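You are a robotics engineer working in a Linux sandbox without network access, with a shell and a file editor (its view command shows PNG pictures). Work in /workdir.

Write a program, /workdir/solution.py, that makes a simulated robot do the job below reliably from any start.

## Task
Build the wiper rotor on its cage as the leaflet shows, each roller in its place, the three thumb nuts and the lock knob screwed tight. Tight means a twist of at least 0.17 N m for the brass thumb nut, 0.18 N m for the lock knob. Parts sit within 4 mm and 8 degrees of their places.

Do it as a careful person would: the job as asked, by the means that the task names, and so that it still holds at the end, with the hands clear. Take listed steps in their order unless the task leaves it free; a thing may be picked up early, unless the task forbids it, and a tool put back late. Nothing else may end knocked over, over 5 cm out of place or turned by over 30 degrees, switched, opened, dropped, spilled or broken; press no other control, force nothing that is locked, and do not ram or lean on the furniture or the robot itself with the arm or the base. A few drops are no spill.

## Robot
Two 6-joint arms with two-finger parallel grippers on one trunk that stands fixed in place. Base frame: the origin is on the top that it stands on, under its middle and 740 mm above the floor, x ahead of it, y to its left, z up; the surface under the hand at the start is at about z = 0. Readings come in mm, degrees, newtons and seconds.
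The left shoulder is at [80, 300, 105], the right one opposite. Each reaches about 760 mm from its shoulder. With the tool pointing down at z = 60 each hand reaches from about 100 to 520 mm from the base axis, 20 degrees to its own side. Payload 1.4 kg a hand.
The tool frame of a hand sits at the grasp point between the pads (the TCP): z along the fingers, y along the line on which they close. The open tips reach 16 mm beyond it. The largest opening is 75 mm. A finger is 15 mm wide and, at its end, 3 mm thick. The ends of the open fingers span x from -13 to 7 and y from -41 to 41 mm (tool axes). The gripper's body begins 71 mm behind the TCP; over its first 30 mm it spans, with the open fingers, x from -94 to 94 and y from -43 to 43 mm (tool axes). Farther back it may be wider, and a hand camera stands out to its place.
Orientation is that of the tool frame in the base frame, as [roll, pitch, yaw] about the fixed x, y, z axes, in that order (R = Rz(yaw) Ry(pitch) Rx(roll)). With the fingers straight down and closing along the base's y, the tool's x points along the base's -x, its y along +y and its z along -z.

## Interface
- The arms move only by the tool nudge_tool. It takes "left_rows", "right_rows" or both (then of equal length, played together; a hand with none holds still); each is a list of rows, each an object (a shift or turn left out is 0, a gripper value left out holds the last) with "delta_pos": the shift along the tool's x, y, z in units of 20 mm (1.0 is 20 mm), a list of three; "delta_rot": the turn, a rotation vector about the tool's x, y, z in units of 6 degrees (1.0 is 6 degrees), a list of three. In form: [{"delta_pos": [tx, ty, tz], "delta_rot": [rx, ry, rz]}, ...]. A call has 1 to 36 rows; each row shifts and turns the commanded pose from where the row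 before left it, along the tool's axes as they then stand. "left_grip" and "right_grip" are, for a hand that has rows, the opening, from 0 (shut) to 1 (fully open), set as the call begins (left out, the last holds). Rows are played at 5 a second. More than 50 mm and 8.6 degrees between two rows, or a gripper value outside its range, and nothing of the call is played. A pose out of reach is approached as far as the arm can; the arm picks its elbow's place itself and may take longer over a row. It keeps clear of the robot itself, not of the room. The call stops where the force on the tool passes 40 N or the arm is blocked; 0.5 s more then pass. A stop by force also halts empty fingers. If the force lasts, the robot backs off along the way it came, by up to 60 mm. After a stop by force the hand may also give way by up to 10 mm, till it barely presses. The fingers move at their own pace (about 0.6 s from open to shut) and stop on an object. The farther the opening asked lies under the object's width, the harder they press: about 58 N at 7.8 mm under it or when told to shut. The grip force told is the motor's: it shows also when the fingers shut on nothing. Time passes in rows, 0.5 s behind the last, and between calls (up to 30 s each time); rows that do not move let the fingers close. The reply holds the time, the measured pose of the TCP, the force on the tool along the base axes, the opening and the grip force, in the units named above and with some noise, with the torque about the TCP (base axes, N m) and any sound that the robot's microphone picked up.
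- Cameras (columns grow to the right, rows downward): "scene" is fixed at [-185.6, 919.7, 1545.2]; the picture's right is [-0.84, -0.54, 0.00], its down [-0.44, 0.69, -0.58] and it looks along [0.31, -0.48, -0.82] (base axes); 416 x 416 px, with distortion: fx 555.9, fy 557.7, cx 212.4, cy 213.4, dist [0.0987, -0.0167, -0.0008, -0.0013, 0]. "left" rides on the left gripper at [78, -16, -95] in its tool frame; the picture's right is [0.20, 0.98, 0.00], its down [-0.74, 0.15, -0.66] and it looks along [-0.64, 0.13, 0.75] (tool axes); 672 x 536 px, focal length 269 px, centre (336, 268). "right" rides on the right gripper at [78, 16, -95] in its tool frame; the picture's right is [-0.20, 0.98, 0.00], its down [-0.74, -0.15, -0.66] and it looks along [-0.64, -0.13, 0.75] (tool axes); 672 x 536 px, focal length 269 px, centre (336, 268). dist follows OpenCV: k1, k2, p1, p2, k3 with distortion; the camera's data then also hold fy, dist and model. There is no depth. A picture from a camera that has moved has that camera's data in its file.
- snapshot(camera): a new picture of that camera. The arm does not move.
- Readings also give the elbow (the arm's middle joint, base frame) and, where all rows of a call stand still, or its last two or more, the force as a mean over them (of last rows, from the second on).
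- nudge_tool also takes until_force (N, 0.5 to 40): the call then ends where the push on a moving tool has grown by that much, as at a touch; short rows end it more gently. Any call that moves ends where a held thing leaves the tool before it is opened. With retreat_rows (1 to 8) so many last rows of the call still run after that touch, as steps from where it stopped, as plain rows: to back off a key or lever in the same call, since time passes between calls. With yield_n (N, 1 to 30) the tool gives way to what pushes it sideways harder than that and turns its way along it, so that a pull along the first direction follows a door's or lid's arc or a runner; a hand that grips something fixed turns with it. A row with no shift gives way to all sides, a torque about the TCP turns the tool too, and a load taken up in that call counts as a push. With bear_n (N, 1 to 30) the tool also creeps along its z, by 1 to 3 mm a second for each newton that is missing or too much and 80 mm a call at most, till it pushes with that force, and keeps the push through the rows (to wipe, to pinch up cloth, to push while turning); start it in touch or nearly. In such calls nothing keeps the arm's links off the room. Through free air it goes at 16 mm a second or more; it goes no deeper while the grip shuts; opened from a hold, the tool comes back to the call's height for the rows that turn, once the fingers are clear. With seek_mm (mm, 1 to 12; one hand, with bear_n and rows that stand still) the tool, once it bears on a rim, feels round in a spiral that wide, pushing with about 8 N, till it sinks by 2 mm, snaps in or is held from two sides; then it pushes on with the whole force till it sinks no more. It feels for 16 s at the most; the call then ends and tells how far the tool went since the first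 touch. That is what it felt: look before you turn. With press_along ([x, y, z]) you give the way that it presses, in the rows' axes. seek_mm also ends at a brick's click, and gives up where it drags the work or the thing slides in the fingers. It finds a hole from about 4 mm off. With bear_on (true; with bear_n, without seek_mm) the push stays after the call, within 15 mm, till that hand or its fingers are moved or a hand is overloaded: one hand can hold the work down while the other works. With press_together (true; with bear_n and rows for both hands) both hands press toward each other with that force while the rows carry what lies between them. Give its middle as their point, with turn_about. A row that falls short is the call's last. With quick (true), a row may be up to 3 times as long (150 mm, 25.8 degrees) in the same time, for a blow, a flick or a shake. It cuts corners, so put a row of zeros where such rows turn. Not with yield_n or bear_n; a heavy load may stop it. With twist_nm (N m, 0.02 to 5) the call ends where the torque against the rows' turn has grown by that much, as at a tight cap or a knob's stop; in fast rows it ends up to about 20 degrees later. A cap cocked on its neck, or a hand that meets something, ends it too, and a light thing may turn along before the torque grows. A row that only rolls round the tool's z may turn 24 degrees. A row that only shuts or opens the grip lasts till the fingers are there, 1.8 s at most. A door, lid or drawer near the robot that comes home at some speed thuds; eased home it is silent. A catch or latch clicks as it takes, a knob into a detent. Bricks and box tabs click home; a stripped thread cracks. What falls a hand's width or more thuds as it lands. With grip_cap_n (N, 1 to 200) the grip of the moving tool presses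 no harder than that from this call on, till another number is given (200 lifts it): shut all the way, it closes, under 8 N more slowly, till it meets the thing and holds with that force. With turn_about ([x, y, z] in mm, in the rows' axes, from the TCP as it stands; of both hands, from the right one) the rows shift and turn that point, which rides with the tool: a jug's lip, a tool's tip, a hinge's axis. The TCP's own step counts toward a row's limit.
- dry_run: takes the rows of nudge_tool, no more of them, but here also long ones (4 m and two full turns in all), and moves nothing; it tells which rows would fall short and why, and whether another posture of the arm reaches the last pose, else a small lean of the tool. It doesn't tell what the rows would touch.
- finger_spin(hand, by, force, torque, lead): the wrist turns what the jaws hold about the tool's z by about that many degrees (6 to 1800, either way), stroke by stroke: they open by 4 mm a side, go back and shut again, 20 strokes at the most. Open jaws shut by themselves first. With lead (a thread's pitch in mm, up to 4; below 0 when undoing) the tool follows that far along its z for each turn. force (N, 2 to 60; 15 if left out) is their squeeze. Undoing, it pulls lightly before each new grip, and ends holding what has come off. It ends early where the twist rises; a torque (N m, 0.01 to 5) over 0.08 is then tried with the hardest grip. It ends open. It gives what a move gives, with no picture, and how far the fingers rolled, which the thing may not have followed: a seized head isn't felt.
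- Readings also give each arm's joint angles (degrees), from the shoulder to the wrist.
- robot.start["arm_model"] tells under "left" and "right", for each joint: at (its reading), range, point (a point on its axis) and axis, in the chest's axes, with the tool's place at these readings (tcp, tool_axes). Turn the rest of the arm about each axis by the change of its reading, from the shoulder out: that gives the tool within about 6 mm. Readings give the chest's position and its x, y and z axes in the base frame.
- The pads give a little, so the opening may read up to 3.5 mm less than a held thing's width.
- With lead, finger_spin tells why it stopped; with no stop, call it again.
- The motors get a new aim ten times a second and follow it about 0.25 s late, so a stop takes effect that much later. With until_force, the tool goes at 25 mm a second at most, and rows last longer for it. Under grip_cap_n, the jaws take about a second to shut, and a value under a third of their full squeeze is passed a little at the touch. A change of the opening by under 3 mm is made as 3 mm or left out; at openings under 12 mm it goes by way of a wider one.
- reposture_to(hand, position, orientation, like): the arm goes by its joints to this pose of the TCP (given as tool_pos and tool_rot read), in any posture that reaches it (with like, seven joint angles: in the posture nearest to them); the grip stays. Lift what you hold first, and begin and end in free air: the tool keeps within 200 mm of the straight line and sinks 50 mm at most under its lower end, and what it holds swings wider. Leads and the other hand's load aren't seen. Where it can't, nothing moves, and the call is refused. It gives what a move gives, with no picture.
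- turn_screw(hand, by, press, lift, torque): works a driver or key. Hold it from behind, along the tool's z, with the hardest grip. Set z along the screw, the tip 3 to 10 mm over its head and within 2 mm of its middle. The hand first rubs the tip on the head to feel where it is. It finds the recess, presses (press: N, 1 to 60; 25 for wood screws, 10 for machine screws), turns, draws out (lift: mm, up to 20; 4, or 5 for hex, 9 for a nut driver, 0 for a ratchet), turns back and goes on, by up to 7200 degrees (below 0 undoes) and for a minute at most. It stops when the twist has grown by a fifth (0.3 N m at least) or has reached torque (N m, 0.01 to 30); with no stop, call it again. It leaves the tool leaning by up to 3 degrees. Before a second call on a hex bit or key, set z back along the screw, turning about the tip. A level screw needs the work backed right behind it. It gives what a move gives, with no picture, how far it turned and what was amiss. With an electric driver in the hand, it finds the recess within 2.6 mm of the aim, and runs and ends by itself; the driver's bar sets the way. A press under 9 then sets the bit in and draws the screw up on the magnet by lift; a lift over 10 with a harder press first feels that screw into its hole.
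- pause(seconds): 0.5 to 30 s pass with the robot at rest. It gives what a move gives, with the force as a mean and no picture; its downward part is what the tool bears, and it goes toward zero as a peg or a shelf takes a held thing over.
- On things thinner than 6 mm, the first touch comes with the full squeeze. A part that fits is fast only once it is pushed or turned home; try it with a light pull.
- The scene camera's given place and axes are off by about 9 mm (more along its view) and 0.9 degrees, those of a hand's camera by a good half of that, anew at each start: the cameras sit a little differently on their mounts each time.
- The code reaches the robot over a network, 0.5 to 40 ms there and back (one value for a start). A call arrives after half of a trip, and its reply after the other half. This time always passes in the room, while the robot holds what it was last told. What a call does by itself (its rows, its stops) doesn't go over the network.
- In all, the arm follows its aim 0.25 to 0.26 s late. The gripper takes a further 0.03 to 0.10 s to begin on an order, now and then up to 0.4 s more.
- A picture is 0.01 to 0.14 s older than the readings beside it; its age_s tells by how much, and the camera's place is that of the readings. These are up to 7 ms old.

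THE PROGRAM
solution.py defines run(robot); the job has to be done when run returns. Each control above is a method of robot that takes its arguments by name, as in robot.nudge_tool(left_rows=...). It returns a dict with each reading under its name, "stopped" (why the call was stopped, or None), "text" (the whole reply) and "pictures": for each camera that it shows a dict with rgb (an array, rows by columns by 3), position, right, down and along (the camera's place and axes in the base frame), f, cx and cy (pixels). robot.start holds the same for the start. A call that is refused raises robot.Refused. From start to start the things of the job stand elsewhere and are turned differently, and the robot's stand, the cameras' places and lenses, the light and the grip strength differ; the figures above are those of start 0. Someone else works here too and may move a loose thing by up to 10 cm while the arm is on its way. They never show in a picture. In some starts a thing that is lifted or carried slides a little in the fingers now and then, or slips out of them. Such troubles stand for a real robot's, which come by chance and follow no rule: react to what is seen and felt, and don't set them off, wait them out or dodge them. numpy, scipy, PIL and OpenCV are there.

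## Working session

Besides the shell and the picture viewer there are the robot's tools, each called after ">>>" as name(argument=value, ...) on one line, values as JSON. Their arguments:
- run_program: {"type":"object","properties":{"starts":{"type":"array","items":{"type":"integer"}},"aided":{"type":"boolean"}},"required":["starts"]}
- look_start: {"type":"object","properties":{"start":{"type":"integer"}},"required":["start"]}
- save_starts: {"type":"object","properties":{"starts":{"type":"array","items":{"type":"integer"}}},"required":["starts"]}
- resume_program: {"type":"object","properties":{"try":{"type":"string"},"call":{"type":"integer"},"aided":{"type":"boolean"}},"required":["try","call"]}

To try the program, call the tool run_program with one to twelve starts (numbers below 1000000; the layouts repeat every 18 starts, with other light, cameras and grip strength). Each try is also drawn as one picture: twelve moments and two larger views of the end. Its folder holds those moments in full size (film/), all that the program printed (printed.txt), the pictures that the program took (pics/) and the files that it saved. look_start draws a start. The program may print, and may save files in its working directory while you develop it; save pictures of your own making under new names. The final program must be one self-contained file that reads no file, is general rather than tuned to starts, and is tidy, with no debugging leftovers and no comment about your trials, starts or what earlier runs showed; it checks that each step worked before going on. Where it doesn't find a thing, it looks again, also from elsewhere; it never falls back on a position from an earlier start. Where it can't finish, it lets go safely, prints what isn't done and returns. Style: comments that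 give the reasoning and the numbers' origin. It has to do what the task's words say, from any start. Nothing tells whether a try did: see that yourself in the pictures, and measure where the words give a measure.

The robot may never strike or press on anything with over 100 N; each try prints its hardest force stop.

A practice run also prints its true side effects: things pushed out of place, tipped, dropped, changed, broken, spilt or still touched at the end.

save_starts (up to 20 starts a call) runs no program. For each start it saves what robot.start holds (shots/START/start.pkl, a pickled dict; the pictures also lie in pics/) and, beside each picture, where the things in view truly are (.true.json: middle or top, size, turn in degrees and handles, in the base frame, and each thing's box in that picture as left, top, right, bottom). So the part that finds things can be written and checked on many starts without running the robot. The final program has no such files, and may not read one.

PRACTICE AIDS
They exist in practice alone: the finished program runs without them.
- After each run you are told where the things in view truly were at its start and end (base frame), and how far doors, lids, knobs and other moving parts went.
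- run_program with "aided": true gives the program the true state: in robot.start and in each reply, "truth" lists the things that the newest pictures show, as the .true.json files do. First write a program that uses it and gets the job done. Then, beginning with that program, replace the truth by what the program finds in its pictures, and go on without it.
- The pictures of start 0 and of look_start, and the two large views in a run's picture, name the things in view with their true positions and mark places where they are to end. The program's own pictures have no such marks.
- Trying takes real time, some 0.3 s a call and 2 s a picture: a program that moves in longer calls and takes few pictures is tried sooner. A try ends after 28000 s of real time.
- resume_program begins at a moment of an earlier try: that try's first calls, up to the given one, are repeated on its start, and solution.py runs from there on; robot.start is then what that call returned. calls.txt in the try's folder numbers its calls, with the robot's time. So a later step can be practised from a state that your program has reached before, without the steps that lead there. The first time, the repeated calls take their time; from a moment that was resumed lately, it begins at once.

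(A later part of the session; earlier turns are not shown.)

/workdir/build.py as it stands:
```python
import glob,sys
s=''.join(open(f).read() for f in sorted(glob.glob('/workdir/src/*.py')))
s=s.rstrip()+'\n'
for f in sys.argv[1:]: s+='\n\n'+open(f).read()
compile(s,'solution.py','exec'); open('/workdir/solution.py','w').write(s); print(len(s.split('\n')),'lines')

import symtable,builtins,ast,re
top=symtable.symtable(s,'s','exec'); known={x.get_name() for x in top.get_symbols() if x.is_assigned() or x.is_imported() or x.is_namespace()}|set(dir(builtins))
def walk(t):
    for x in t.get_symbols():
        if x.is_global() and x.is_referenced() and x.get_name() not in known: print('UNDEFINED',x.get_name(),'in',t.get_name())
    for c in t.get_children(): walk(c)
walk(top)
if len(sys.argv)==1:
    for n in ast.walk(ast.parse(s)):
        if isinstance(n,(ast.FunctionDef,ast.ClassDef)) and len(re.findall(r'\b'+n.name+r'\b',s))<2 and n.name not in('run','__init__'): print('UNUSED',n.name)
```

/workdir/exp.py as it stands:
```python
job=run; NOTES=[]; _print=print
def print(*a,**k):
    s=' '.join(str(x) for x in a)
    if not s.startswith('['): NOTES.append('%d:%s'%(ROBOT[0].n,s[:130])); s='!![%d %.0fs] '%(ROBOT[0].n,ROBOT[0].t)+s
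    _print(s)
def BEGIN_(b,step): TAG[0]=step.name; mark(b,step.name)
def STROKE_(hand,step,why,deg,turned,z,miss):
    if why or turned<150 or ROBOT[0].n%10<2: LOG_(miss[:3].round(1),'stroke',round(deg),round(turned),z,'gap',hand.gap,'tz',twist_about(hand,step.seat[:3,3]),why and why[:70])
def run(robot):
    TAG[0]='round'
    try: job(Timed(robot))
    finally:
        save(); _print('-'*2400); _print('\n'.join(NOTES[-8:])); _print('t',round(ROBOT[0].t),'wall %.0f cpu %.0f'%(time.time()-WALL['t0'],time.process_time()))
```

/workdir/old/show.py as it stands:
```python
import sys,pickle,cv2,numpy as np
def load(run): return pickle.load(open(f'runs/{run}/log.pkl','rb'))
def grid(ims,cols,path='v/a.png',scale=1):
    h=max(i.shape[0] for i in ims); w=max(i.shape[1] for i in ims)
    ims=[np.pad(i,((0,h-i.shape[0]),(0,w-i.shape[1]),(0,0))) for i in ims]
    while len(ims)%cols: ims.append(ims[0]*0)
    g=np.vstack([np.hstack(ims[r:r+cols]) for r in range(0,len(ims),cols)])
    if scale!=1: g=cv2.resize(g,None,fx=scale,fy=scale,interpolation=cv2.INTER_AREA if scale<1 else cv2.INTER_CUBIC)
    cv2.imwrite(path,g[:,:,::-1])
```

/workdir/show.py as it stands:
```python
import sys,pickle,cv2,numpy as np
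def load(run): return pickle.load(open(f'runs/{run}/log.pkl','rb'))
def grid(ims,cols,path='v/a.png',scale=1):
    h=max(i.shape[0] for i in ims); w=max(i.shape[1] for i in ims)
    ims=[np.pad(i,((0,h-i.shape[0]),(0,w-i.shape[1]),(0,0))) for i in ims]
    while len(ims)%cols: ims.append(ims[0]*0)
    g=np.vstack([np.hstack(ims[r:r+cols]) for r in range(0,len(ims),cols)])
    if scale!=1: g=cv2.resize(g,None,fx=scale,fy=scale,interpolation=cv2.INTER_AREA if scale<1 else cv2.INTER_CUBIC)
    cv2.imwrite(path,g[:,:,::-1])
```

```bash
cd /workdir && cat src/k_work.py
```

```text
# ---------------------------------------------------------------- taking parts and setting them down

# The wrist cannot point the fingers straight down as high as the rods' tips, so parts are mounted with leaning
# fingers.  At the table they can lean from about 40 degrees back to 45 forward.
MOUNTING_PITCHES = (30, 24, 36, 42, 50, 55, 60)


class Way:
    """Which hand takes which part, and how (the tool's pose in the part's frame); where it goes, if onto the table."""

    def __init__(self, rating, hand, part, grip, landing=None):
        self.rating, self.hand, self.part, self.grip, self.landing = rating, hand, part, grip, landing


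def direct_way(bench, step, parts):
    """The best way in which one hand can take one of the parts and mount it, or None."""
    ways, period = [], step.kind.period or 15
    for hand in bench.hands:
        everything = bench.obstacles(hand, planning=True)
        near = [bench.obstacles(hand, part, planning=True) for part in parts]
        for pitch in MOUNTING_PITCHES:
            placings = {}
            for part, obstacles in zip(parts, near):
                # A part that lies is taken with the fingers leant back, and stands up as they lean forward.
                table_pitch = pitch - part.tilt * (not part.upright)
                for rating, grip in pick_options(hand, part, table_pitch, obstacles) if table_pitch > -42 else []:
                    top_grip = from_above(step.kind, grip)
                    # Grips that differ by whole periods of the part are mounted alike.
                    alike = round(heading(top_grip[:3, 1])) % period, round(top_grip[2, 2], 1), round(top_grip[2, 3])
                    if alike not in placings:
                        placings[alike] = top_grip[2, 2] < 0 and place_option(hand, top_grip, step, everything)
                    if placings[alike]:
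                        rating += placings[alike][0] - abs(pitch - 30) / 3 + (hand is bench.active)
                        ways.append(Way(rating, hand, part, grip))
            if any(way.hand is hand and way.rating > -4 for way in ways):
                break
    # What stands near the jig should go first, as the growing rotor will be in the way.
    return max(ways, key=lambda way: way.rating + max(160 - np.linalg.norm(way.part.middle[:2]), 0) / 5, default=None)


def free_spots(bench, kind, hands):
    """Places on the table for a part, with room for the fingers, that lie well for the hands; the best first."""
    x, y = np.mgrid[190:480:20, -560:561:20].reshape(2, -1)
    spots = apply(bench.base, np.c_[x, y, 0 * x])
    points = np.vstack(bench.fixed + [surface(part, 8) for part in bench.loose])
    free = cKDTree(points[:, :2]).query(spots[:, :2])[0] - kind.size
    # An arm is most at ease about 330 mm from its shoulder.
    shoulders = [apply(hand.arm.foot(), hand.arm.shoulder) * [1, 1, 0] for hand in hands]
    awkward = np.max([abs(np.linalg.norm(spots - shoulder, axis=1) - 330) for shoulder in shoulders], axis=0)
    chosen = []
    for i in np.argsort(awkward / 3 - np.minimum(free, 75)):
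        if free[i] > 12 and len(chosen) < 10 and all(np.linalg.norm(spots[i] - spot) > 40 for spot in chosen):
            chosen.append(spots[i])
    return chosen


def landing_pitches(kind, grip, tilt):
    """The fingers' pitches at which a part in this grip can be let go so that it settles with the tilt.

    Each comes with the pitch at which it would have just that tilt.  The less it has to rock the better.
    """
    if by_its_ends(grip):
        return [(pitch, pitch) for pitch in (30, 0) if tilt == 90]
    axis = tool_turn(0, 0) @ grip[2, :3]
    lean = heading([axis[2], axis[0]])
    exact = {round(wrap(lean - sign * tilt, 180 if kind.either_way else 360), 1) for sign in (1, -1)}
    pairs = [(pitch - math.copysign(share * kind.catch, pitch), pitch) for share in (0, 0.4, 0.7, 1) for pitch in exact]
    return [pair for pair in pairs if -45 < pair[0] < 70]


def landing(hand, kind, grip, tilt, spot, obstacles):
    """The part as it is best let go over the spot and as it will then rest, or None."""
    def part_at(bearing, pitch):
        return kind.resting(spot, tool_turn(bearing, pitch) @ grip[:3, :3].T)

    for pitch, exact in landing_pitches(kind, grip, tilt):
        rated = [(rate_on_table(hand, part_at(bearing, pitch), grip, obstacles), bearing) for bearing in range(0, 360, 15)]
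        best = max([pair for pair in rated if pair[0] is not None], default=None)
        if best:
            return part_at(best[1], pitch), part_at(best[1], exact)
    return None


def table_picks(bench, parts):
    """The best ways to take one of the parts, for each hand and pitch; the best first."""
    picks = []
    for cramped, nudge in ((False, 0), (True, 0), (True, 7)):
        for hand, part in itertools.product(bench.hands, parts):
            obstacles = bench.obstacles(hand, part, planning=True)
            obstacles.nudge = nudge
            for pitch in range(-40, 61, 5) if cramped or not part.upright else range(-40, 46, 10):
                options = sorted(pick_options(hand, part, pitch, obstacles, cramped), key=lambda pair: -pair[0])
                picks += [Way(rating - abs(pitch - 30) / 8 - nudge, hand, part, grip) for rating, grip in options[:1 if part.upright else 2]]
        if any(way.rating > -8 for way in picks):
            break
    return sorted(picks, key=lambda way: -way.rating)


def relay_way(bench, step, parts):
    """A way to move one of the parts to where it can be mounted from; else to where it is nearer upright or easier to take."""
    kind, picks, first = step.kind, table_picks(bench, parts), None
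    nearest = min(bench.hands, key=lambda hand: np.linalg.norm(apply(hand.arm.foot(), hand.arm.shoulder)))
    for tilt in kind.tilts:
        able = [way for way in picks if tilt < way.part.tilt + 20 and landing_pitches(kind, way.grip, tilt)]
        # A part that is to be righted is taken with the pitch that leaves least for the way down.
        able.sort(key=lambda way: max(abs(landing_pitches(kind, way.grip, tilt)[0][1]), 45))
        for way in [way for hand in bench.hands for way in [way for way in able if way.hand is hand][:2]]:
            obstacles = bench.obstacles(way.hand, way.part, planning=True)
            spots = free_spots(bench, kind, [way.hand, nearest]) + free_spots(bench, kind, [way.hand])
            landings = filter(None, (landing(way.hand, kind, way.grip, tilt, spot, obstacles) for spot in spots))
            for release, settled in itertools.islice(landings, 4):
                relay = Way(way.rating, way.hand, way.part, way.grip, release)
                if direct_way(bench, step, [settled]):
                    return relay
                first = first or relay
    return first


def pick(bench, way):
    """Looks at a part from close above, takes it and lifts it."""
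    hand, part, kind = way.hand, way.part, way.part.kind
    rise, spare, T = Z * hover_for(part), Z * spare_of(part, way.grip), part.T @ way.grip
    bench.go(hand, hand.posture(shifted(T, rise)), opening_for(part, way.grip), then=[hand.posture(shifted(T, spare))])
    view, bench.views = hand.look(), []
    bench.loose.remove(part)
    spread = [5, 5, 0.7, 2, 2, 5] if kind is RING else [5, 5, 0.7, 0.01, 0.01, 5]
    share, seen = fit(part, around(part.T, 10, 2), [view], spread, [JIG] + bench.mounted + bench.loose, reaches=(5, 4, 3, 2, 2))
    LOG_("pick fit", kind.name, share, colour_share(seen, [view]), between(part.T, seen.T))
    if likeness(share, seen, [view]) < 0.5:
        # If it is found here again, the next try will come from another side.
        hand.refused.append(hand.q)
        bench.doubted.append(part)
        raise Failed("it is no longer where it was")
    bench.loose.append(seen)
    T = seen.T @ way.grip
    hand.settle(hand.posture(shifted(T, rise)))
    # Beside its own feet the robot may not let the fingers go all the way down.
    descents = filter(None, (hand.line_rows(shifted(T, share * spare), 7) for share in (0, 0.4, 0.7, 1)))
    rows = next(filter(hand.allowed, descents), None)
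    if rows is None:
        hand.refused.append(hand.q)
        raise Blocked("seen from close by, it is out of reach in this way")
    bench.loose.remove(seen)
    why = hand.play(rows) or hand.play(hand.still(4), 0)
    LOG_("shut", hand.gap, between(T, hand.tool)[:3], hand.force, why)
    # The pads give, so the gap reads up to 3.5 mm less than the part's width.
    if why or not -5.5 < hand.gap - width_of(part, way.grip) < 4.5:
        bench.doubted.append(part)
        hand.grip(opening_for(part, way.grip))
        hand.line(shifted(T, rise), 9)
        raise Failed("the fingers missed it")
    # The fingers have pushed the part to the middle between them.
    in_hand = inv(hand.tool) @ seen.T
    hand.held = kind.at(shifted(in_hand, -Y * apply(in_hand, way.grip[:3, 3])[1]))
    hand.line(shifted(hand.goal, rise), 9)


def set_down(bench, hand, part):
    """Puts the held part on the table in the pose of "part", and lifts the open fingers away."""
    grip, rise = inv(hand.held.T), Z * hover_for(part)
    T = part.T @ grip
    bench.go(hand, hand.posture(shifted(T, rise)), then=[hand.posture(T)])
    # The command goes 2 mm too low, so that the part surely touches.
    hand.line(shifted(T, -Z * 2), 5)
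    LOG_("set down", part.kind.at(hand.tool @ hand.held.T).heights(), hand.force)
    hand.held = None
    hand.grip(hand.gap + 13)
    hand.line(shifted(T, rise), 7)


def put_away(bench, hand):
    """Sets the held part down on a free spot, upright if it can."""
    kind, grip, obstacles = hand.held.kind, inv(hand.held.T), bench.obstacles(hand, planning=True)
    for tilt in kind.tilts:
        for spot in free_spots(bench, kind, [hand]):
            found = landing(hand, kind, grip, tilt, spot, obstacles)
            if found:
                return set_down(bench, hand, found[0])
    raise Failed(f"there is no place to set the {kind.name} down")


# ---------------------------------------------------------------- putting parts on


def held_height(hand):
    return (hand.tool @ hand.held.T)[2, 3]


def stir(hand, step, turn, radius):
    """Presses the part lightly on the ledge that it has caught on, and circles it till its bore finds the way.

    The arm yields by a millimetre to each newton, so a command 5 mm too low presses with 5 N.  What has to
    fit in its turn as well is rocked to and fro meanwhile.
    """
    z, grip = held_height(hand) - 5, inv(hand.held.T)
    rock = {RING: 1.5, SPIDER: 1.5, COUPLING: 2 * radius}.get(step.kind, 0)
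    shares = np.r_[np.linspace(0.3, 1, 14), 1, 1, 0.8, 0.5, 0, 0]
    hand.move([hand.posture(shifted(step.at_height(z, turn + rock * share * math.sin(0.7 * i)), polar(radius * share, 50 * i)) @ grip)
               for i, share in enumerate(shares)])


def lower(bench, hand, step, turn):
    """Takes the held part down over the tip and each ledge.  Returns whether it went all the way."""
    grip = inv(hand.held.T)
    lowest = lowest_height(hand, grip, step, turn, bench.obstacles(hand))
    for ledge in step.ledges:
        goal = max(ledge - 12, lowest - 5)
        for radius in (3, 5, 7, None):
            hand.line(step.at_height(goal, turn) @ grip, 4)
            LOG_("lower", goal - ledge, between(step.at_height(ledge, turn), hand.tool @ hand.held.T), hand.force)
            if held_height(hand) < ledge - 3.2:
                break
            if radius is None:
                return False
            stir(hand, step, turn, radius)
    if step.threaded:
        # Its 5 mm of lead-in are too little to go by the readings of so soft an arm.
        gauge(bench, hand)
        LOG_("on the stud", between(step.at_height(step.rest, turn), hand.tool @ hand.held.T))
        return held_height(hand) < step.rest + LEAD_IN / 2
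    if goal > lowest - 2:
        hand.line(step.at_height(lowest - 2 * (lowest == step.rest), turn) @ grip, 9)
    LOG_("lowest", held_height(hand) - lowest, lowest - step.rest, hand.force)
    return True


def withdraw(bench, hand, step):
    """Lets go and lifts the fingers clear of the tip and of the part."""
    hand.held, bench.pending = None, step.kind.at(step.at_height(step.rest))
    hand.grip(release_for(step.kind))
    T, top = hand.goal, max(step.entry, step.rest + step.kind.height)
    for height in (28, 22, 16, 0, -20):
        rows = hand.line_rows(shifted(T, Z * max(top + height - T[2, 3], 10)), 14)
        if rows and hand.allowed(rows):
            return hand.move(rows)


def bring_over(bench, hand, step):
    """Brings the held part to just above its tip, upright as measured.  Returns the turn that it has there."""
    for _ in range(4):
        option = place_option(hand, inv(hand.held.T), step, bench.obstacles(hand, planning=True))
        if option is None:
            break
        over, down = (hand.posture(step.at_height(z, option[1]) @ inv(hand.held.T)) for z in (step.entry + ABOVE, step.entry))
        try:
            bench.go(hand, over, then=[down])
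        except Blocked:
            continue
        moved = gauge(bench, hand)
        q = hand.arm.solve(step.at_height(step.entry + 8, option[1]) @ inv(hand.held.T), 1)
        # If it has slid or swivelled much, the hand has to go to a new posture and measure again.
        if q is not None and np.linalg.norm(moved[:3]) < 5 and np.linalg.norm(moved[3:]) < 4:
            for _ in range(3):
                if np.linalg.norm(hand.settle(q)[:2]) < 1.2:
                    break
            return option[1]
    raise Failed("it sits badly in the hand")


def put_on(bench, hand, step):
    """Takes the held part down its rod or the shaft and lets it go."""
    step.begun = True
    hand.held.T = inv(from_above(step.kind, inv(hand.held.T)))
    for _ in range(4):
        turn = bring_over(bench, hand, step)
        over = step.at_height(step.entry + ABOVE, turn) @ inv(hand.held.T)
        try:
            if lower(bench, hand, step, turn):
                return withdraw(bench, hand, step)
        except Failed as trouble:
            print(f"While lowering {step.name}: {trouble}")
            if not hand.holds():
                return withdraw(bench, hand, step)
        hand.line(over, 6)
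    raise Failed("it would not go on")


# ---------------------------------------------------------------- screwing

# The task asks for 0.17 and 0.18 N m; the arm's friction adds up to 0.07 N m to a reading.
TIGHT = 0.25
# The threads have a pitch of 1 mm and take six turns.
MOST_TURNING = 9 * 360


def widest_stroke(bench, step):
    """The hand, grip and range of turns that give the longest stroke round a nut or knob.

    The wrist's own roll is of no use, as the fingers lean; the whole hand swings about the stud.
    """
    best, turns = (0,), np.arange(-180, 180, 4)
    for hand in bench.hands:
        obstacles = bench.obstacles(hand, bench.pending, planning=True)
        for pitch in (16, 20, 30, 42, 55):
            grip = grip_at(Z * (step.kind.reach + 1.5), tool_turn(0, pitch))
            free = [all(rate_column(hand, step.at_height(step.bottom, turn) @ grip, (0, step.rest - step.bottom + 1), gap, obstacles, 2.5)
                        is not None for gap in (step.kind.width - 1.5, release_for(step.kind))) for turn in turns]
            for stretch, in ndimage.find_objects(ndimage.label(free)[0]):
                low, high = turns[stretch][[0, -1]]
                hover = hand.arm.solve(step.at_height(step.rest + 16, (low + high) / 2) @ grip)
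                rating = min(high - low, 140) - abs(pitch - 30) / 3
                if hover is not None and rating > best[0] and all(span(hover, q) > 50 for q in hand.refused):
                    best = (rating, hand, grip, low, high)
    if best[0] < 12:
        raise Failed("no hand can turn it")
    return best[1:]


def twist_about(hand, point):
    """The clockwise twist that the hand puts on an upright axis through the point, N m."""
    to_world = hand.arm.foot()[:3, :3]
    return (to_world @ hand.torque + np.cross((hand.tool[:3, 3] - point) / 1000, to_world @ hand.force))[2]


def screw(bench, step, part):
    """Turns a nut or knob clockwise, stroke by stroke, till it withstands the twist that counts as tight."""
    hand, grip, low, high = widest_stroke(bench, step)
    middle, z, opening = (low + high) / 2, part.at[2], release_for(step.kind)
    LOG_("stroke", hand.name, low, high, angle(grip[:3, 2], -Z))

    def arc(start, end, pace=8.3):
        turns = np.linspace(start, end, int(abs(end - start) / pace) + 2)
        return [hand.posture(step.at_height(z, turn) @ grip) for turn in np.r_[start, turns]]

    def turn_now():
        return heading((inv(step.seat) @ hand.tool @ inv(grip))[:3, 0])

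    def withstands():
        """The arm is a spring: a command 14 degrees past a seated nut twists it with about 0.4 N m."""
        hand.move(arc(turn_now(), middle + 7), opening)
        hand.play(arc(middle + 7, middle + 7) + arc(middle + 7, middle - 7, 2) + arc(middle - 7, middle - 7), 0)
        LOG_("test", twist_about(hand, part.at), turn_now() - middle, hand.gap)
        return hand.holds() and twist_about(hand, part.at) > TIGHT

    bench.go(hand, hand.posture(step.at_height(max(z, step.rest - 2) + 16, middle) @ grip), opening + 4)
    turned, stops = 0, 0
    try:
        hand.line(step.at_height(z, middle) @ grip, 5)
        hand.lag = np.zeros(6)
        while turned < MOST_TURNING:
            hand.move(arc(turn_now(), high), opening)
            miss = between(hand.goal, hand.tool)
            # Over many strokes the command could drift off the stud; booking half of each miss keeps it there.
            hand.aim = (hand.aim + hand.q) / 2
            stopped = hand.play(arc(high, low), 0, twist_nm=TIGHT)
            if not hand.holds():
                raise Failed("the fingers lost it")
            turned += max(high - turn_now(), 10)
            z = max(step.bottom, part.at[2] - turned / 360 - 1)
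            STROKE_(hand, step, stopped, high - turn_now(), turned, z, miss)
            # A stroke is stopped by the twist beyond the friction, so three such stops in a row are proof too.
            stops = stops + 1 if stopped and "torque" in stopped else 0
            if (stopped or turned > (part.at[2] - step.bottom + 1) * 360) and (withstands() or stops == 3):
                return True
        return False
    finally:
        hand.move(arc(turn_now(), middle), opening)
        hand.line(step.at_height(step.rest + 14, middle) @ grip, 6)
```

```bash
cd /workdir && cat plan_all.py && cat dev.py && cat ed.py && ls runs
```

```text
exec(open('dev.py').read())
def fake_move(b,step,out):
    "plans and routes one part to its place"
    for k in range(12):
        parts=[p for p in b.loose if p.kind is step.kind]
        w=direct_way(b,step,parts) or relay_way(b,step,parts); h=w.hand; T=w.part.T@w.grip
        try: b.go(h,h.posture(shifted(T,Z*hover_for(w.part))),opening_for(w.part),then=[h.posture(T)])
        except Blocked as e: out.append('B'+str(e)[:8]); continue
        b.loose.remove(w.part); g=from_above(step.kind,w.grip); h.held=step.kind.at(inv(g)); h.gap=h.opening=width_of(w.part)-1.5
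        if w.landing:
            out.append(f'[relay {step.kind.name} {h.name[0]}{w.rating:.0f} p{angle(T[:3,2],-Z):.0f} {apply(inv(b.base),w.part.at)[:2].round()}t{w.part.tilt:.0f}->{apply(inv(b.base),w.landing.at)[:2].round()}t{w.landing.tilt:.0f}]')
            T=w.landing.T@w.grip; b.go(h,h.posture(shifted(T,Z*hover_for(w.landing))),then=[h.posture(T)]); h.held=None
            t=min(step.kind.tilts,key=lambda t:abs(t-w.landing.tilt)+100*(t>0 and w.landing.tilt<step.kind.catch+1)); ax=w.landing.T[:3,2]; ax=-ax if step.kind.either_way and ax[2]<0 else ax
            R=w.landing.T[:3,:3] if w.landing.tilt<.1 or w.landing.tilt>179.9 else rmat(unit(np.cross(Z,ax))*(t-w.landing.tilt))@w.landing.T[:3,:3]
            p=step.kind.resting(w.landing.middle*[1,1,0],R)
            if p.upright: p=step.kind.resting(p.middle*[1,1,0],rmat(Z*heading(R[:,0])))
            b.loose.append(p); continue
        out.append(f'{h.name[0]}{w.rating:.0f}')
        for i in range(4):
            o=place_option(h,g,step,b.obstacles(h,planning=True))
            if o is None: raise Failed('no place option')
            try: b.go(h,h.posture(step.at_height(step.entry+ABOVE,o[1])@g),then=[h.posture(step.at_height(step.entry,o[1])@g)]); h.held=None; return
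            except Blocked as e: out.append('P'+str(e)[:8])
        raise Failed('blocked')
    raise Failed('rounds')
if __name__=='__main__' and sys.argv[0].endswith('plan_all.py'):
  for s in map(int,sys.argv[1:]):
    b=layout(s); out=[]; t=time.time()
    for step in leaflet_steps():
        for h in b.hands: h.refused=[]
        try: fake_move(b,step,out)
        except (Failed,IndexError) as e: out.append(f'<<{step.name}: {e}>>'); b.hands[0].held=b.hands[1].held=None
        if step.threaded:
            try: h,g,lo,hi=widest_stroke(b,step); out.append(f'({h.name[0]}{angle(g[:3,2],-Z):.0f}:{hi-lo})'); b.go(h,h.posture(step.at_height(step.rest+16,(lo+hi)/2)@g),33)
            except Failed as e: out.append(f'<<{e}>>')
        b.mounted.append(step.kind.at(step.seat))
    print(s,*out,f'{time.time()-t:.0f}s',sum(h.rows for h in b.hands),flush=True)
# loads the program's sources into the caller's namespace, with helpers for offline work
import glob,pickle,sys,os,time
for _f in sorted(glob.glob('/workdir/src/*.py')): exec(compile(open(_f).read(),_f,'exec'))
from show import load
from scipy.spatial.transform import Rotation as Rot
np.set_printoptions(precision=2,suppress=True,linewidth=220)
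View.rgb=property(lambda s: s.fine/np.float32(64))
def read_T(r,h): return pose(r[h+'_tool_pos'],Rot.from_euler('xyz',r[h+'_tool_rot'],degrees=True).as_matrix())
def cam_T(pic): return pose(pic['position'],np.array([pic['right'],pic['down'],pic['along']]).T)
def old_views(run,h,tags):
    L=[l for l in load(run) if l['cam']==h]
    A=Arm(1 if h=='left' else -1,inv(read_T(L[0]['r'],h))@cam_T(L[0]['pic']))
    return A,{t:[View(A,A.read_joints(read_T(l['r'],h)),l['r'][h+'_finger_gap'],l['pic']) for l in L if l['tag']==t] for t in tags}
def paint(view,things,k=2,masked=True,gamma=.8,mask=False):
    im=cv2.resize((255*(view.rgb/255)**gamma).astype(np.uint8),None,fx=k,fy=k,interpolation=cv2.INTER_CUBIC)
    if mask:
        cs=cv2.findContours(cv2.resize(view.open,None,fx=k,fy=k),cv2.RETR_LIST,cv2.CHAIN_APPROX_NONE)[0]; cv2.drawContours(im,cs,-1,(0,255,255),1)
    for t in things:
        for p in Match(view,t,2,things,masked).pixels: cv2.circle(im,tuple(np.round((p+.5)*k-.5).astype(int).tolist()),1,(255,0,255),-1)
    return im
def runlog(run):
    R=pickle.load(open(f'/workdir/runs/{run}/log.pkl','rb'))
    return R
def pic_of(l):
    p=l['pic']
    return dict(p,rgb=cv2.imdecode(np.frombuffer(p['rgb'],np.uint8),1)) if isinstance(p['rgb'],bytes) else p
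def view_of(l):
    A=Arm(1 if l['h']=='left' else -1,l['mount']); A.errors,A.placement=l['errors'].copy(),l['placement']
    return View(A,l['q'],l['gap'],pic_of(l))
def kind_named(n): return [k for k in KINDS if k.name==n][0]
def LOG_(*a): print(*a)
def put(im,name='a'): cv2.imwrite(f'/workdir/v/{name}.png',np.ascontiguousarray(im[...,::-1]))
def tile(ims,cols): 
    ims=list(ims)+[0*ims[0]]*(-len(ims)%cols); return np.vstack([np.hstack(ims[i:i+cols]) for i in range(0,len(ims),cols)])
def embed_marks(*pairs):
    out=[]
    for run,call in pairs:
        M=runlog(run)['marks']; out.append(dict(M[call],fixed=M['fixed']))
    embed(out)
def replay(run,tags=None,fresh=False):
    "views of a run, per hand, with arms as last logged (or uncalibrated)"
    L=runlog(run)['log']; arms={}; V={'left':[],'right':[]}
    for l in L:
        A=arms[l['h']]=Arm(1 if l['h']=='left' else -1,l['mount'])
        if not fresh: A.errors,A.placement=l['errors'].copy(),l['placement']
    for n,l in enumerate(L):
        if tags is None or l['tag'] in tags:
            v=View(arms[l['h']],l['q'],l['gap'],pic_of(l)); v.n=n; v.tag=l['tag']; v.truth=l['truth']; V[l['h']].append(v)
    return arms,V
def calibrated(run):
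    f=f'/workdir/v/cal_{run}.pkl'; A,V=replay(run,('round',),fresh=True)
    if os.path.exists(f):
        for h,(e,p,sl) in pickle.load(open(f,'rb')).items():
            A[h].errors,A[h].placement=e,p
            for v,s in zip(V[h],sl): v.update(s)
        return A,V
    for h in V:
        place_arm(A[h],V[h]); calibrate_on_edges(A[h],V[h],[],PLATE,(6,5,4,3)); calibrate_on_edges(A[h],V[h],[v for v in V[h] if v.gap>70],JIG,(4,3,3,2,2))
    pickle.dump({h:(A[h].errors,A[h].placement,[v.slack for v in V[h]]) for h in V},open(f,'wb'))
    return A,V
def truths(run):
    "every thing that the run's pictures showed, by first sighting"
    out=[]
    for l in runlog(run)['log']:
        for t in l['truth'] or []:
            if not any(t['name']==o['name'] and np.linalg.norm(np.subtract(t['centre'],o['centre']))<8 for o in out): out.append(t)
    return out
def embed(obj,path='/workdir/state.py'):
    import base64,zlib
    open(path,'w').write('import base64,zlib,pickle\nSTATE=pickle.loads(zlib.decompress(base64.b64decode("%s")))\n'%base64.b64encode(zlib.compress(pickle.dumps(obj))).decode())
def fit_model(fn,p,spread,T,views,free=(3,3,.2,.2,.2,5),reaches=(6,5,4,3,3,2,2,2)):
    "fits a parametric shape and its pose to several views"
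    names=list(p); x=np.array([p[k] for k in names],float); x0=x.copy(); sp=np.array([spread.get(k,2) for k in names]); T0=T
    mk=lambda x: fn(**dict(zip(names,x)))
    for reach in reaches:
        n=len(x); E=Equations(n+6+6*len(views)); E.expect(np.arange(n),x0-x,sp); E.expect(n+np.arange(6),between(T,T0),free)
        th=Thing('x',mk(x),T); alt=[mk(x+1e-4*e) for e in np.eye(n)]; ag=[]
        for i,v in enumerate(views):
            si=n+6+6*i+np.arange(6); E.expect(si,-v.slack,SLACK*1.5)
            m=Match(v,th,reach); eye=apply(inv(T),v.eye); o=th.shape.outline(eye)[:,:3]
            if not len(m.points): continue
            k=cKDTree(apply(T,o)).query(m.points)[1]
            J=np.array([((((a.outline(eye)[:,:3]-o)[k]/1e-4)@T[:3,:3].T)*m.gradient).sum(1) if len(a.outline(eye))==len(o) else 0*k for a in alt]).T
            E.add(np.r_[np.arange(n+6),si],np.c_[J,m.rows(T[:3,3]),-m.rows(v.eye)],m.offset,m.weights()*4); ag.append(round(m.agreement()/len(m.points),2))
        s=E.solve(); x=x+s[:n]; T=twisted(T,s[n:n+6])
        for i,v in enumerate(views): v.update(v.slack+s[n+6+6*i:n+12+6*i])
    print({k:round(float(a),2) for k,a in zip(names,x)},'at',T[:3,3],rvec(T),ag)
    return Thing('x',mk(x),T)
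def crop(view,things,c,size,out=400,dots=True,gamma=.7,masked=True):
    p,d=view.project(np.asarray(c,float)); r=view.f*size/d; k=out/(2*r)
    M=np.array([[k,0,out/2-k*p[0]],[0,k,out/2-k*p[1]]])
    im=cv2.warpAffine((255*(view.rgb/255)**gamma).astype(np.uint8),M,(out,out),flags=cv2.INTER_CUBIC)
    for t in things if dots else []:
        for q in Match(view,t,2,things,masked).pixels: cv2.circle(im,tuple(np.round((q-p)*k+out/2).astype(int).tolist()),1,(255,0,255),-1)
    return im
RUNS={int(r.split('start')[1]):r for r in ['007_start0','007_start15','007_start17']+[f'008_start{i}' for i in (2,3,4,5,6)]+[f'012_start{i}' for i in (1,7,8,9,10,11,12,13,14,16)]}
RUNS=dict(sorted(RUNS.items()))
def kind_of(name): return [k for k in KINDS if k.name in name][0] if any(k.name in name for k in KINDS) else None
def world_truth(run,A):
    "true parts in the world frame, by the mean of both arms' idea of the base"
    out=[]
    for t in truths(run):
        k=kind_of(t['name'])
        if k: out.append((k,apply(base_of(A),t['centre'])*[1,1,0],t))
    return out
def base_of(A):
    l,r=[apply(A[h].foot(),A[h].shoulder) for h in ('left','right')]; R=rmat(Z*(heading(l-r)-90))
    return pose((l+r)/2*[1,1,0]-R@[60,0,0],R)
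def found_parts(s): return [[k for k in KINDS if k.name==n][0].at(T) for n,T in pickle.load(open(f'/workdir/v/parts{s}.pkl','rb'))]
def mosaic(views,low,high,z=10,cell=1.):
    P=Patch.__new__(Patch); P.CELL=cell; P.__init__(low,high); acc=0; n=0
    for v in views:
        m=P.from_above(v,v.open,z)[...,None]*1./(np.sqrt((P.x-v.eye[0])**2+(P.y-v.eye[1])**2+v.eye[2]**2)[...,None]/300)**8
        acc=acc+m*np.dstack([P.from_above(v,np.ascontiguousarray(v.rgb[...,c]*MAT_COLOUR[c]/v.mat[c]),z) for c in range(3)]); n=n+m
    return np.clip(acc/(n+1e-9),0,255).astype(np.uint8)[::-1,::-1].copy()
class H:
    def __init__(s,name,arm): s.name=name; s.arm=arm; s.q=PARKED.copy(); s.gap=75
def crop2(view,part,hiders,c,size,out=330,masked=True,extra=()):
    im=crop(view,[],c,size,out); p,d=view.project(np.asarray(c,float)); k=out/(2*view.f*size/d)
    for t,col in [(part,(255,0,255))]+[(e,(0,255,255)) for e in extra]:
        m=Match(view,t,2,hiders,masked)
        for q,o,s in zip(m.pixels,m.offset,m.strength): cv2.circle(im,tuple(np.round((q-p)*k+out/2).astype(int).tolist()),1,col if abs(o)<1 and s>.3 else (255,255,0),-1)
    return im
def held_at(l): return kind_named(l['held'][0]).at(l['held'][1].copy())
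def regauge(R,call,size=32,out=400):
    "replays the gauge whose picture was this call"
    l=[l for l in R['log'] if l['call']==call][0]; v=view_of(l); b=bench_at(R,max(k for k in R['marks'] if k!='fixed' and k<=call))
    h=[h for h in b.hands if h.name==l['h']][0]; h.q=l['q']; h.gap=l['gap']; h.held=held_at(l); h.look=lambda: v
    gauge(b,h); part=h.held.kind.at(h.tool@h.held.T); hid=[JIG]+b.mounted+[part,Gripper(v.tool,v.gap)]
    return crop2(v,part,hid,part.at+Z*min(0,part.kind.height/2-6),size,out,masked=False,extra=[ROD_TIPS])
class FH(Hand):
    def __init__(s,name,arm,q=PARKED): s.name=name; s.arm=arm; s.q=q.copy(); s.aim=q.copy(); s.lag=np.zeros(6); s.gap=s.opening=75; s.held=None; s.rows=0; s.refused=[]
    def allowed(s,goals): return min(from_robot(s.arm,q,s.opening) for q in goals)>-4
    def play(s,goals,opening=None,**k):
        s.q=goals[-1].copy(); s.aim=s.q+s.lag; s.rows+=len(goals)
        if opening is not None: s.gap=s.opening=opening
def bench_at(R,call=None):
    M=R['marks']; S=M[call or min(k for k in M if k!='fixed')]; b=Bench.__new__(Bench); b.hands=[]
    for n,d in zip(('left','right'),S['hands']):
        A=Arm(1 if n=='left' else -1,d['mount']); A.errors,A.placement=d['errors'],d['placement']; h=FH(n,A,d['q']); h.gap=d['gap']; h.opening=d['opening']; b.hands.append(h)
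        h.held=kind_named(d['held'][0][0]).at(d['held'][0][1]) if d['held'] else None
    b.active=b.hands[0]; b.doubted=[]; b.pending=None; b.views=[]; b.base=S['base']; b.fixed=[p/4 for p in M['fixed']]; b.loose,b.mounted=[[kind_named(n).at(T) for n,T in S[k]] for k in ('loose','mounted')]
    return b
def layout(s):
    "a bench with fake hands for a surveyed layout"
    f=f'/workdir/v/bench{s}.pkl'
    if not os.path.exists(f):
        A,V=calibrated(RUNS[s]); b=Bench.__new__(Bench); b.hands=[FH(h,A[h]) for h in ('left','right')]; b.base=base_frame(b.hands)
        fixed=fixed_points(V['left']+V['right'],b.table(),b.base,found_parts(s))
        pickle.dump(([(A[h].told_mount,A[h].errors,A[h].placement) for h in ('left','right')],fixed),open(f,'wb'))
    arms,fixed=pickle.load(open(f,'rb')); b=Bench.__new__(Bench); b.hands=[]
    for n,side,(m,e,p) in zip(('left','right'),(1,-1),arms):
        A=Arm(side,m); A.errors,A.placement=e,p; b.hands.append(FH(n,A))
    b.base=base_frame(b.hands); b.fixed=fixed; b.loose=found_parts(s); b.mounted=[]; b.active=b.hands[0]; b.doubted=[]; b.pending=None; b.views=[]; b.chance=np.random.default_rng(0)
    return b
def state_before(R,call): return bench_at(R,max(k for k in R['marks'] if k!='fixed' and k<=call))
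def shot(R,call): return [l for l in R['log'] if l['call']==call][0]
def sub(f,a,b,n=1):
    p='/workdir/'+(f if '.' in f else [x for x in __import__('glob').glob('src/*.py') if x.startswith('src/'+f)][0]); s=open(p).read()
    assert s.count(a)>=1,('missing',f,a)
    assert n==0 or s.count(a)==n,('count',s.count(a),f,a)
    open(p,'w').write(s.replace(a,b))
def block(f,start,end,new):
    "replaces from the line that begins with start up to (not including) end"
    p='/workdir/'+[x for x in __import__('glob').glob('src/*.py') if x.startswith('src/'+f)][0]; s=open(p).read()
    assert s.count(start)==1,('start',s.count(start),start)
    i=s.index(start); j=s.index(end,i+len(start)) if end else len(s)
    open(p,'w').write(s[:i]+new+s[j:])
002_start0
003_start0
004_start0
004_start1
004_start2
004_start3
005_start0
005_start1
005_start2
006_start0
007_start0
007_start15
007_start17
008_start1
008_start2
008_start3
008_start4
008_start5
008_start6
008_start7
008_start8
009_start0
010_start0
011_start0
012_start1
012_start10
012_start11
012_start12
012_start13
012_start14
012_start16
012_start7
012_start8
012_start9
013_start0
013_start15
013_start3
014_start0
015_start0
016_start0
017_start0
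018_start2
018_start3
018_start6
018_start7
019_start2
019_start3
019_start6
019_start7
020_start2
020_start3
021_start18
021_start19
021_start20
021_start21
021_start22
021_start23
021_start24
021_start25
021_start26
021_start27
021_start28
021_start29
022_start30
022_start31
022_start32
022_start33
022_start34
022_start35
023_start0
023_start1
023_start2
023_start3
```

```bash
cd /workdir && export OMP_NUM_THREADS=1 && sed -i 's/opening_for(w.part)/opening_for(w.part,w.grip)/; s/width_of(w.part)/width_of(w.part,w.grip)/' plan_all.py && (timeout 550 python3 plan_all.py 0 1 2 3 4 5 6 7 8 > v/plan_a.txt 2>&1 & timeout 550 python3 plan_all.py 9 10 11 12 13 14 15 16 17 > v/plan_b.txt 2>&1; wait; cat v/plan_a.txt v/plan_b.txt)
```

```text
0 l-2 r-3 r-3 r3 r3 r3 r-6 l4 l-2 r3 l1 l-1 l-0 r5 r-1 (r20:48) l3 (l55:136) [relay thumb nut r-5 p20 [ 135. -309.]t0->[ 350. -460.]t0] r3 (r42:148) r1 r-2 r1 (r55:128) 71s 1369
1 l1 l0 l0 l3 l1 l2 r-9 l3 l4 l4 l2 r-11 l4 r3 l-5 (r55:40) r-1 (l42:140) r3 (r42:136) r-3 l-1 l-3 (l55:124) 79s 1493
2 r0 r0 r0 r-0 r3 r3 r0 r3 r4 r5 r1 r3 r1 r6 r-2 (r20:64) r3 (l55:112) r-0 (r42:132) r2 r-0 r0 (r55:124) 72s 1208
3 l-1 l-0 l0 l3 l2 l3 l-9 l5 l3 l4 l1 l1 l2 r-1 r-6 (r55:40) l-0 (l42:132) r2 (r42:136) l-1 l-2 l-1 (l55:120) 64s 1230
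4 l-0 r-1 r0 r3 r3 r-1 r-5 r4 r-1 l-2 l4 l-2 l-0 r3 r-5 (l55:36) l0 (l55:136) r2 (r42:140) r0 r-3 r-0 (r55:128) 69s 1197
5 l1 l1 l1 l3 l3 l3 l-6 l4 l4 l4 l2 l2 l4 l2 l-6 (l20:44) l-7 (l42:136) r-1 (r55:132) l-1 l-5 l0 (l55:120) 68s 1243
6 l-2 r-3 r-0 l2 r2 r1 r-1 l4 r3 r5 r4 r1 r3 r4 r-5 (l55:40) l4 (l42:132) r1 (r42:136) r-3 r-1 r-3 (r55:120) 94s 1295
9 r0 r-4 r1 r3 r3 r3 r1 r4 r0 r-2 l3 l-0 l-2 r5 r-6 (l55:36) l4 (l55:136) r1 (r42:136) r-2 r-0 r-4 (r55:120) 67s 1204
10 r1 r-3 r0 r3 r-3 r3 r0 r2 r0 r5 l0 r4 r0 r5 r-2 (r20:64) r2 (l55:132) r0 (r42:144) r3 r1 r2 (r42:120) 66s 1280
11 r0 r0 r0 r2 r2 r3 r-10 r4 r4 r4 r2 r-7 r4 r6 r-0 (r16:72) r3 (l55:108) r1 (r55:140) r2 r2 [relay lock knob r-7 p10 [ 100. -400.]t0->[210.   0.]t0] r2 (r55:124) 81s 1288
12 l-3 r-4 r1 r3 r2 r3 r0 r4 r4 r5 r2 r1 r-0 r4 r-3 (r20:60) r2 (l55:128) r1 (r42:140) [relay spreader disc l-9 p30 [  -1. -210.]t0->[190.  40.]t0] r1 [relay hex coupling l-17 p50 [ 425. -192.]t0->[190.  40.]t0] r-1 [relay lock knob r-5 p20 [ 141. -332.]t0->[ 290. -540.]t0] r2 (r42:116) 110s 1581
13 r-0 r0 r0 r2 r2 r3 r-0 r4 r2 r4 r4 r3 r-14 r2 r-0 (r16:68) r3 (l55:112) [relay thumb nut l-17 p50 [ 465. -148.]t0->[190.   0.]t0] r2 (r55:140) r-6 r1 r2 (r55:124) 120s 1360
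14 r-1 r-1 r-6 l2 r1 r3 r-8 l4 l1 l1 l5 l-0 l3 l6 l-4 (l55:40) l2 (l42:140) [relay thumb nut r-4 p10 [ 143. -321.]t0->[ 290. -540.]t0] r3 (r42:136) r-0 r0 r1 (l55:124) 77s 1374
```

```bash
cd /workdir && cp -r src old/src_024 && python3 build.py hooks.py exp.py
```

```text
2310 lines
UNDEFINED STATE in restore
```

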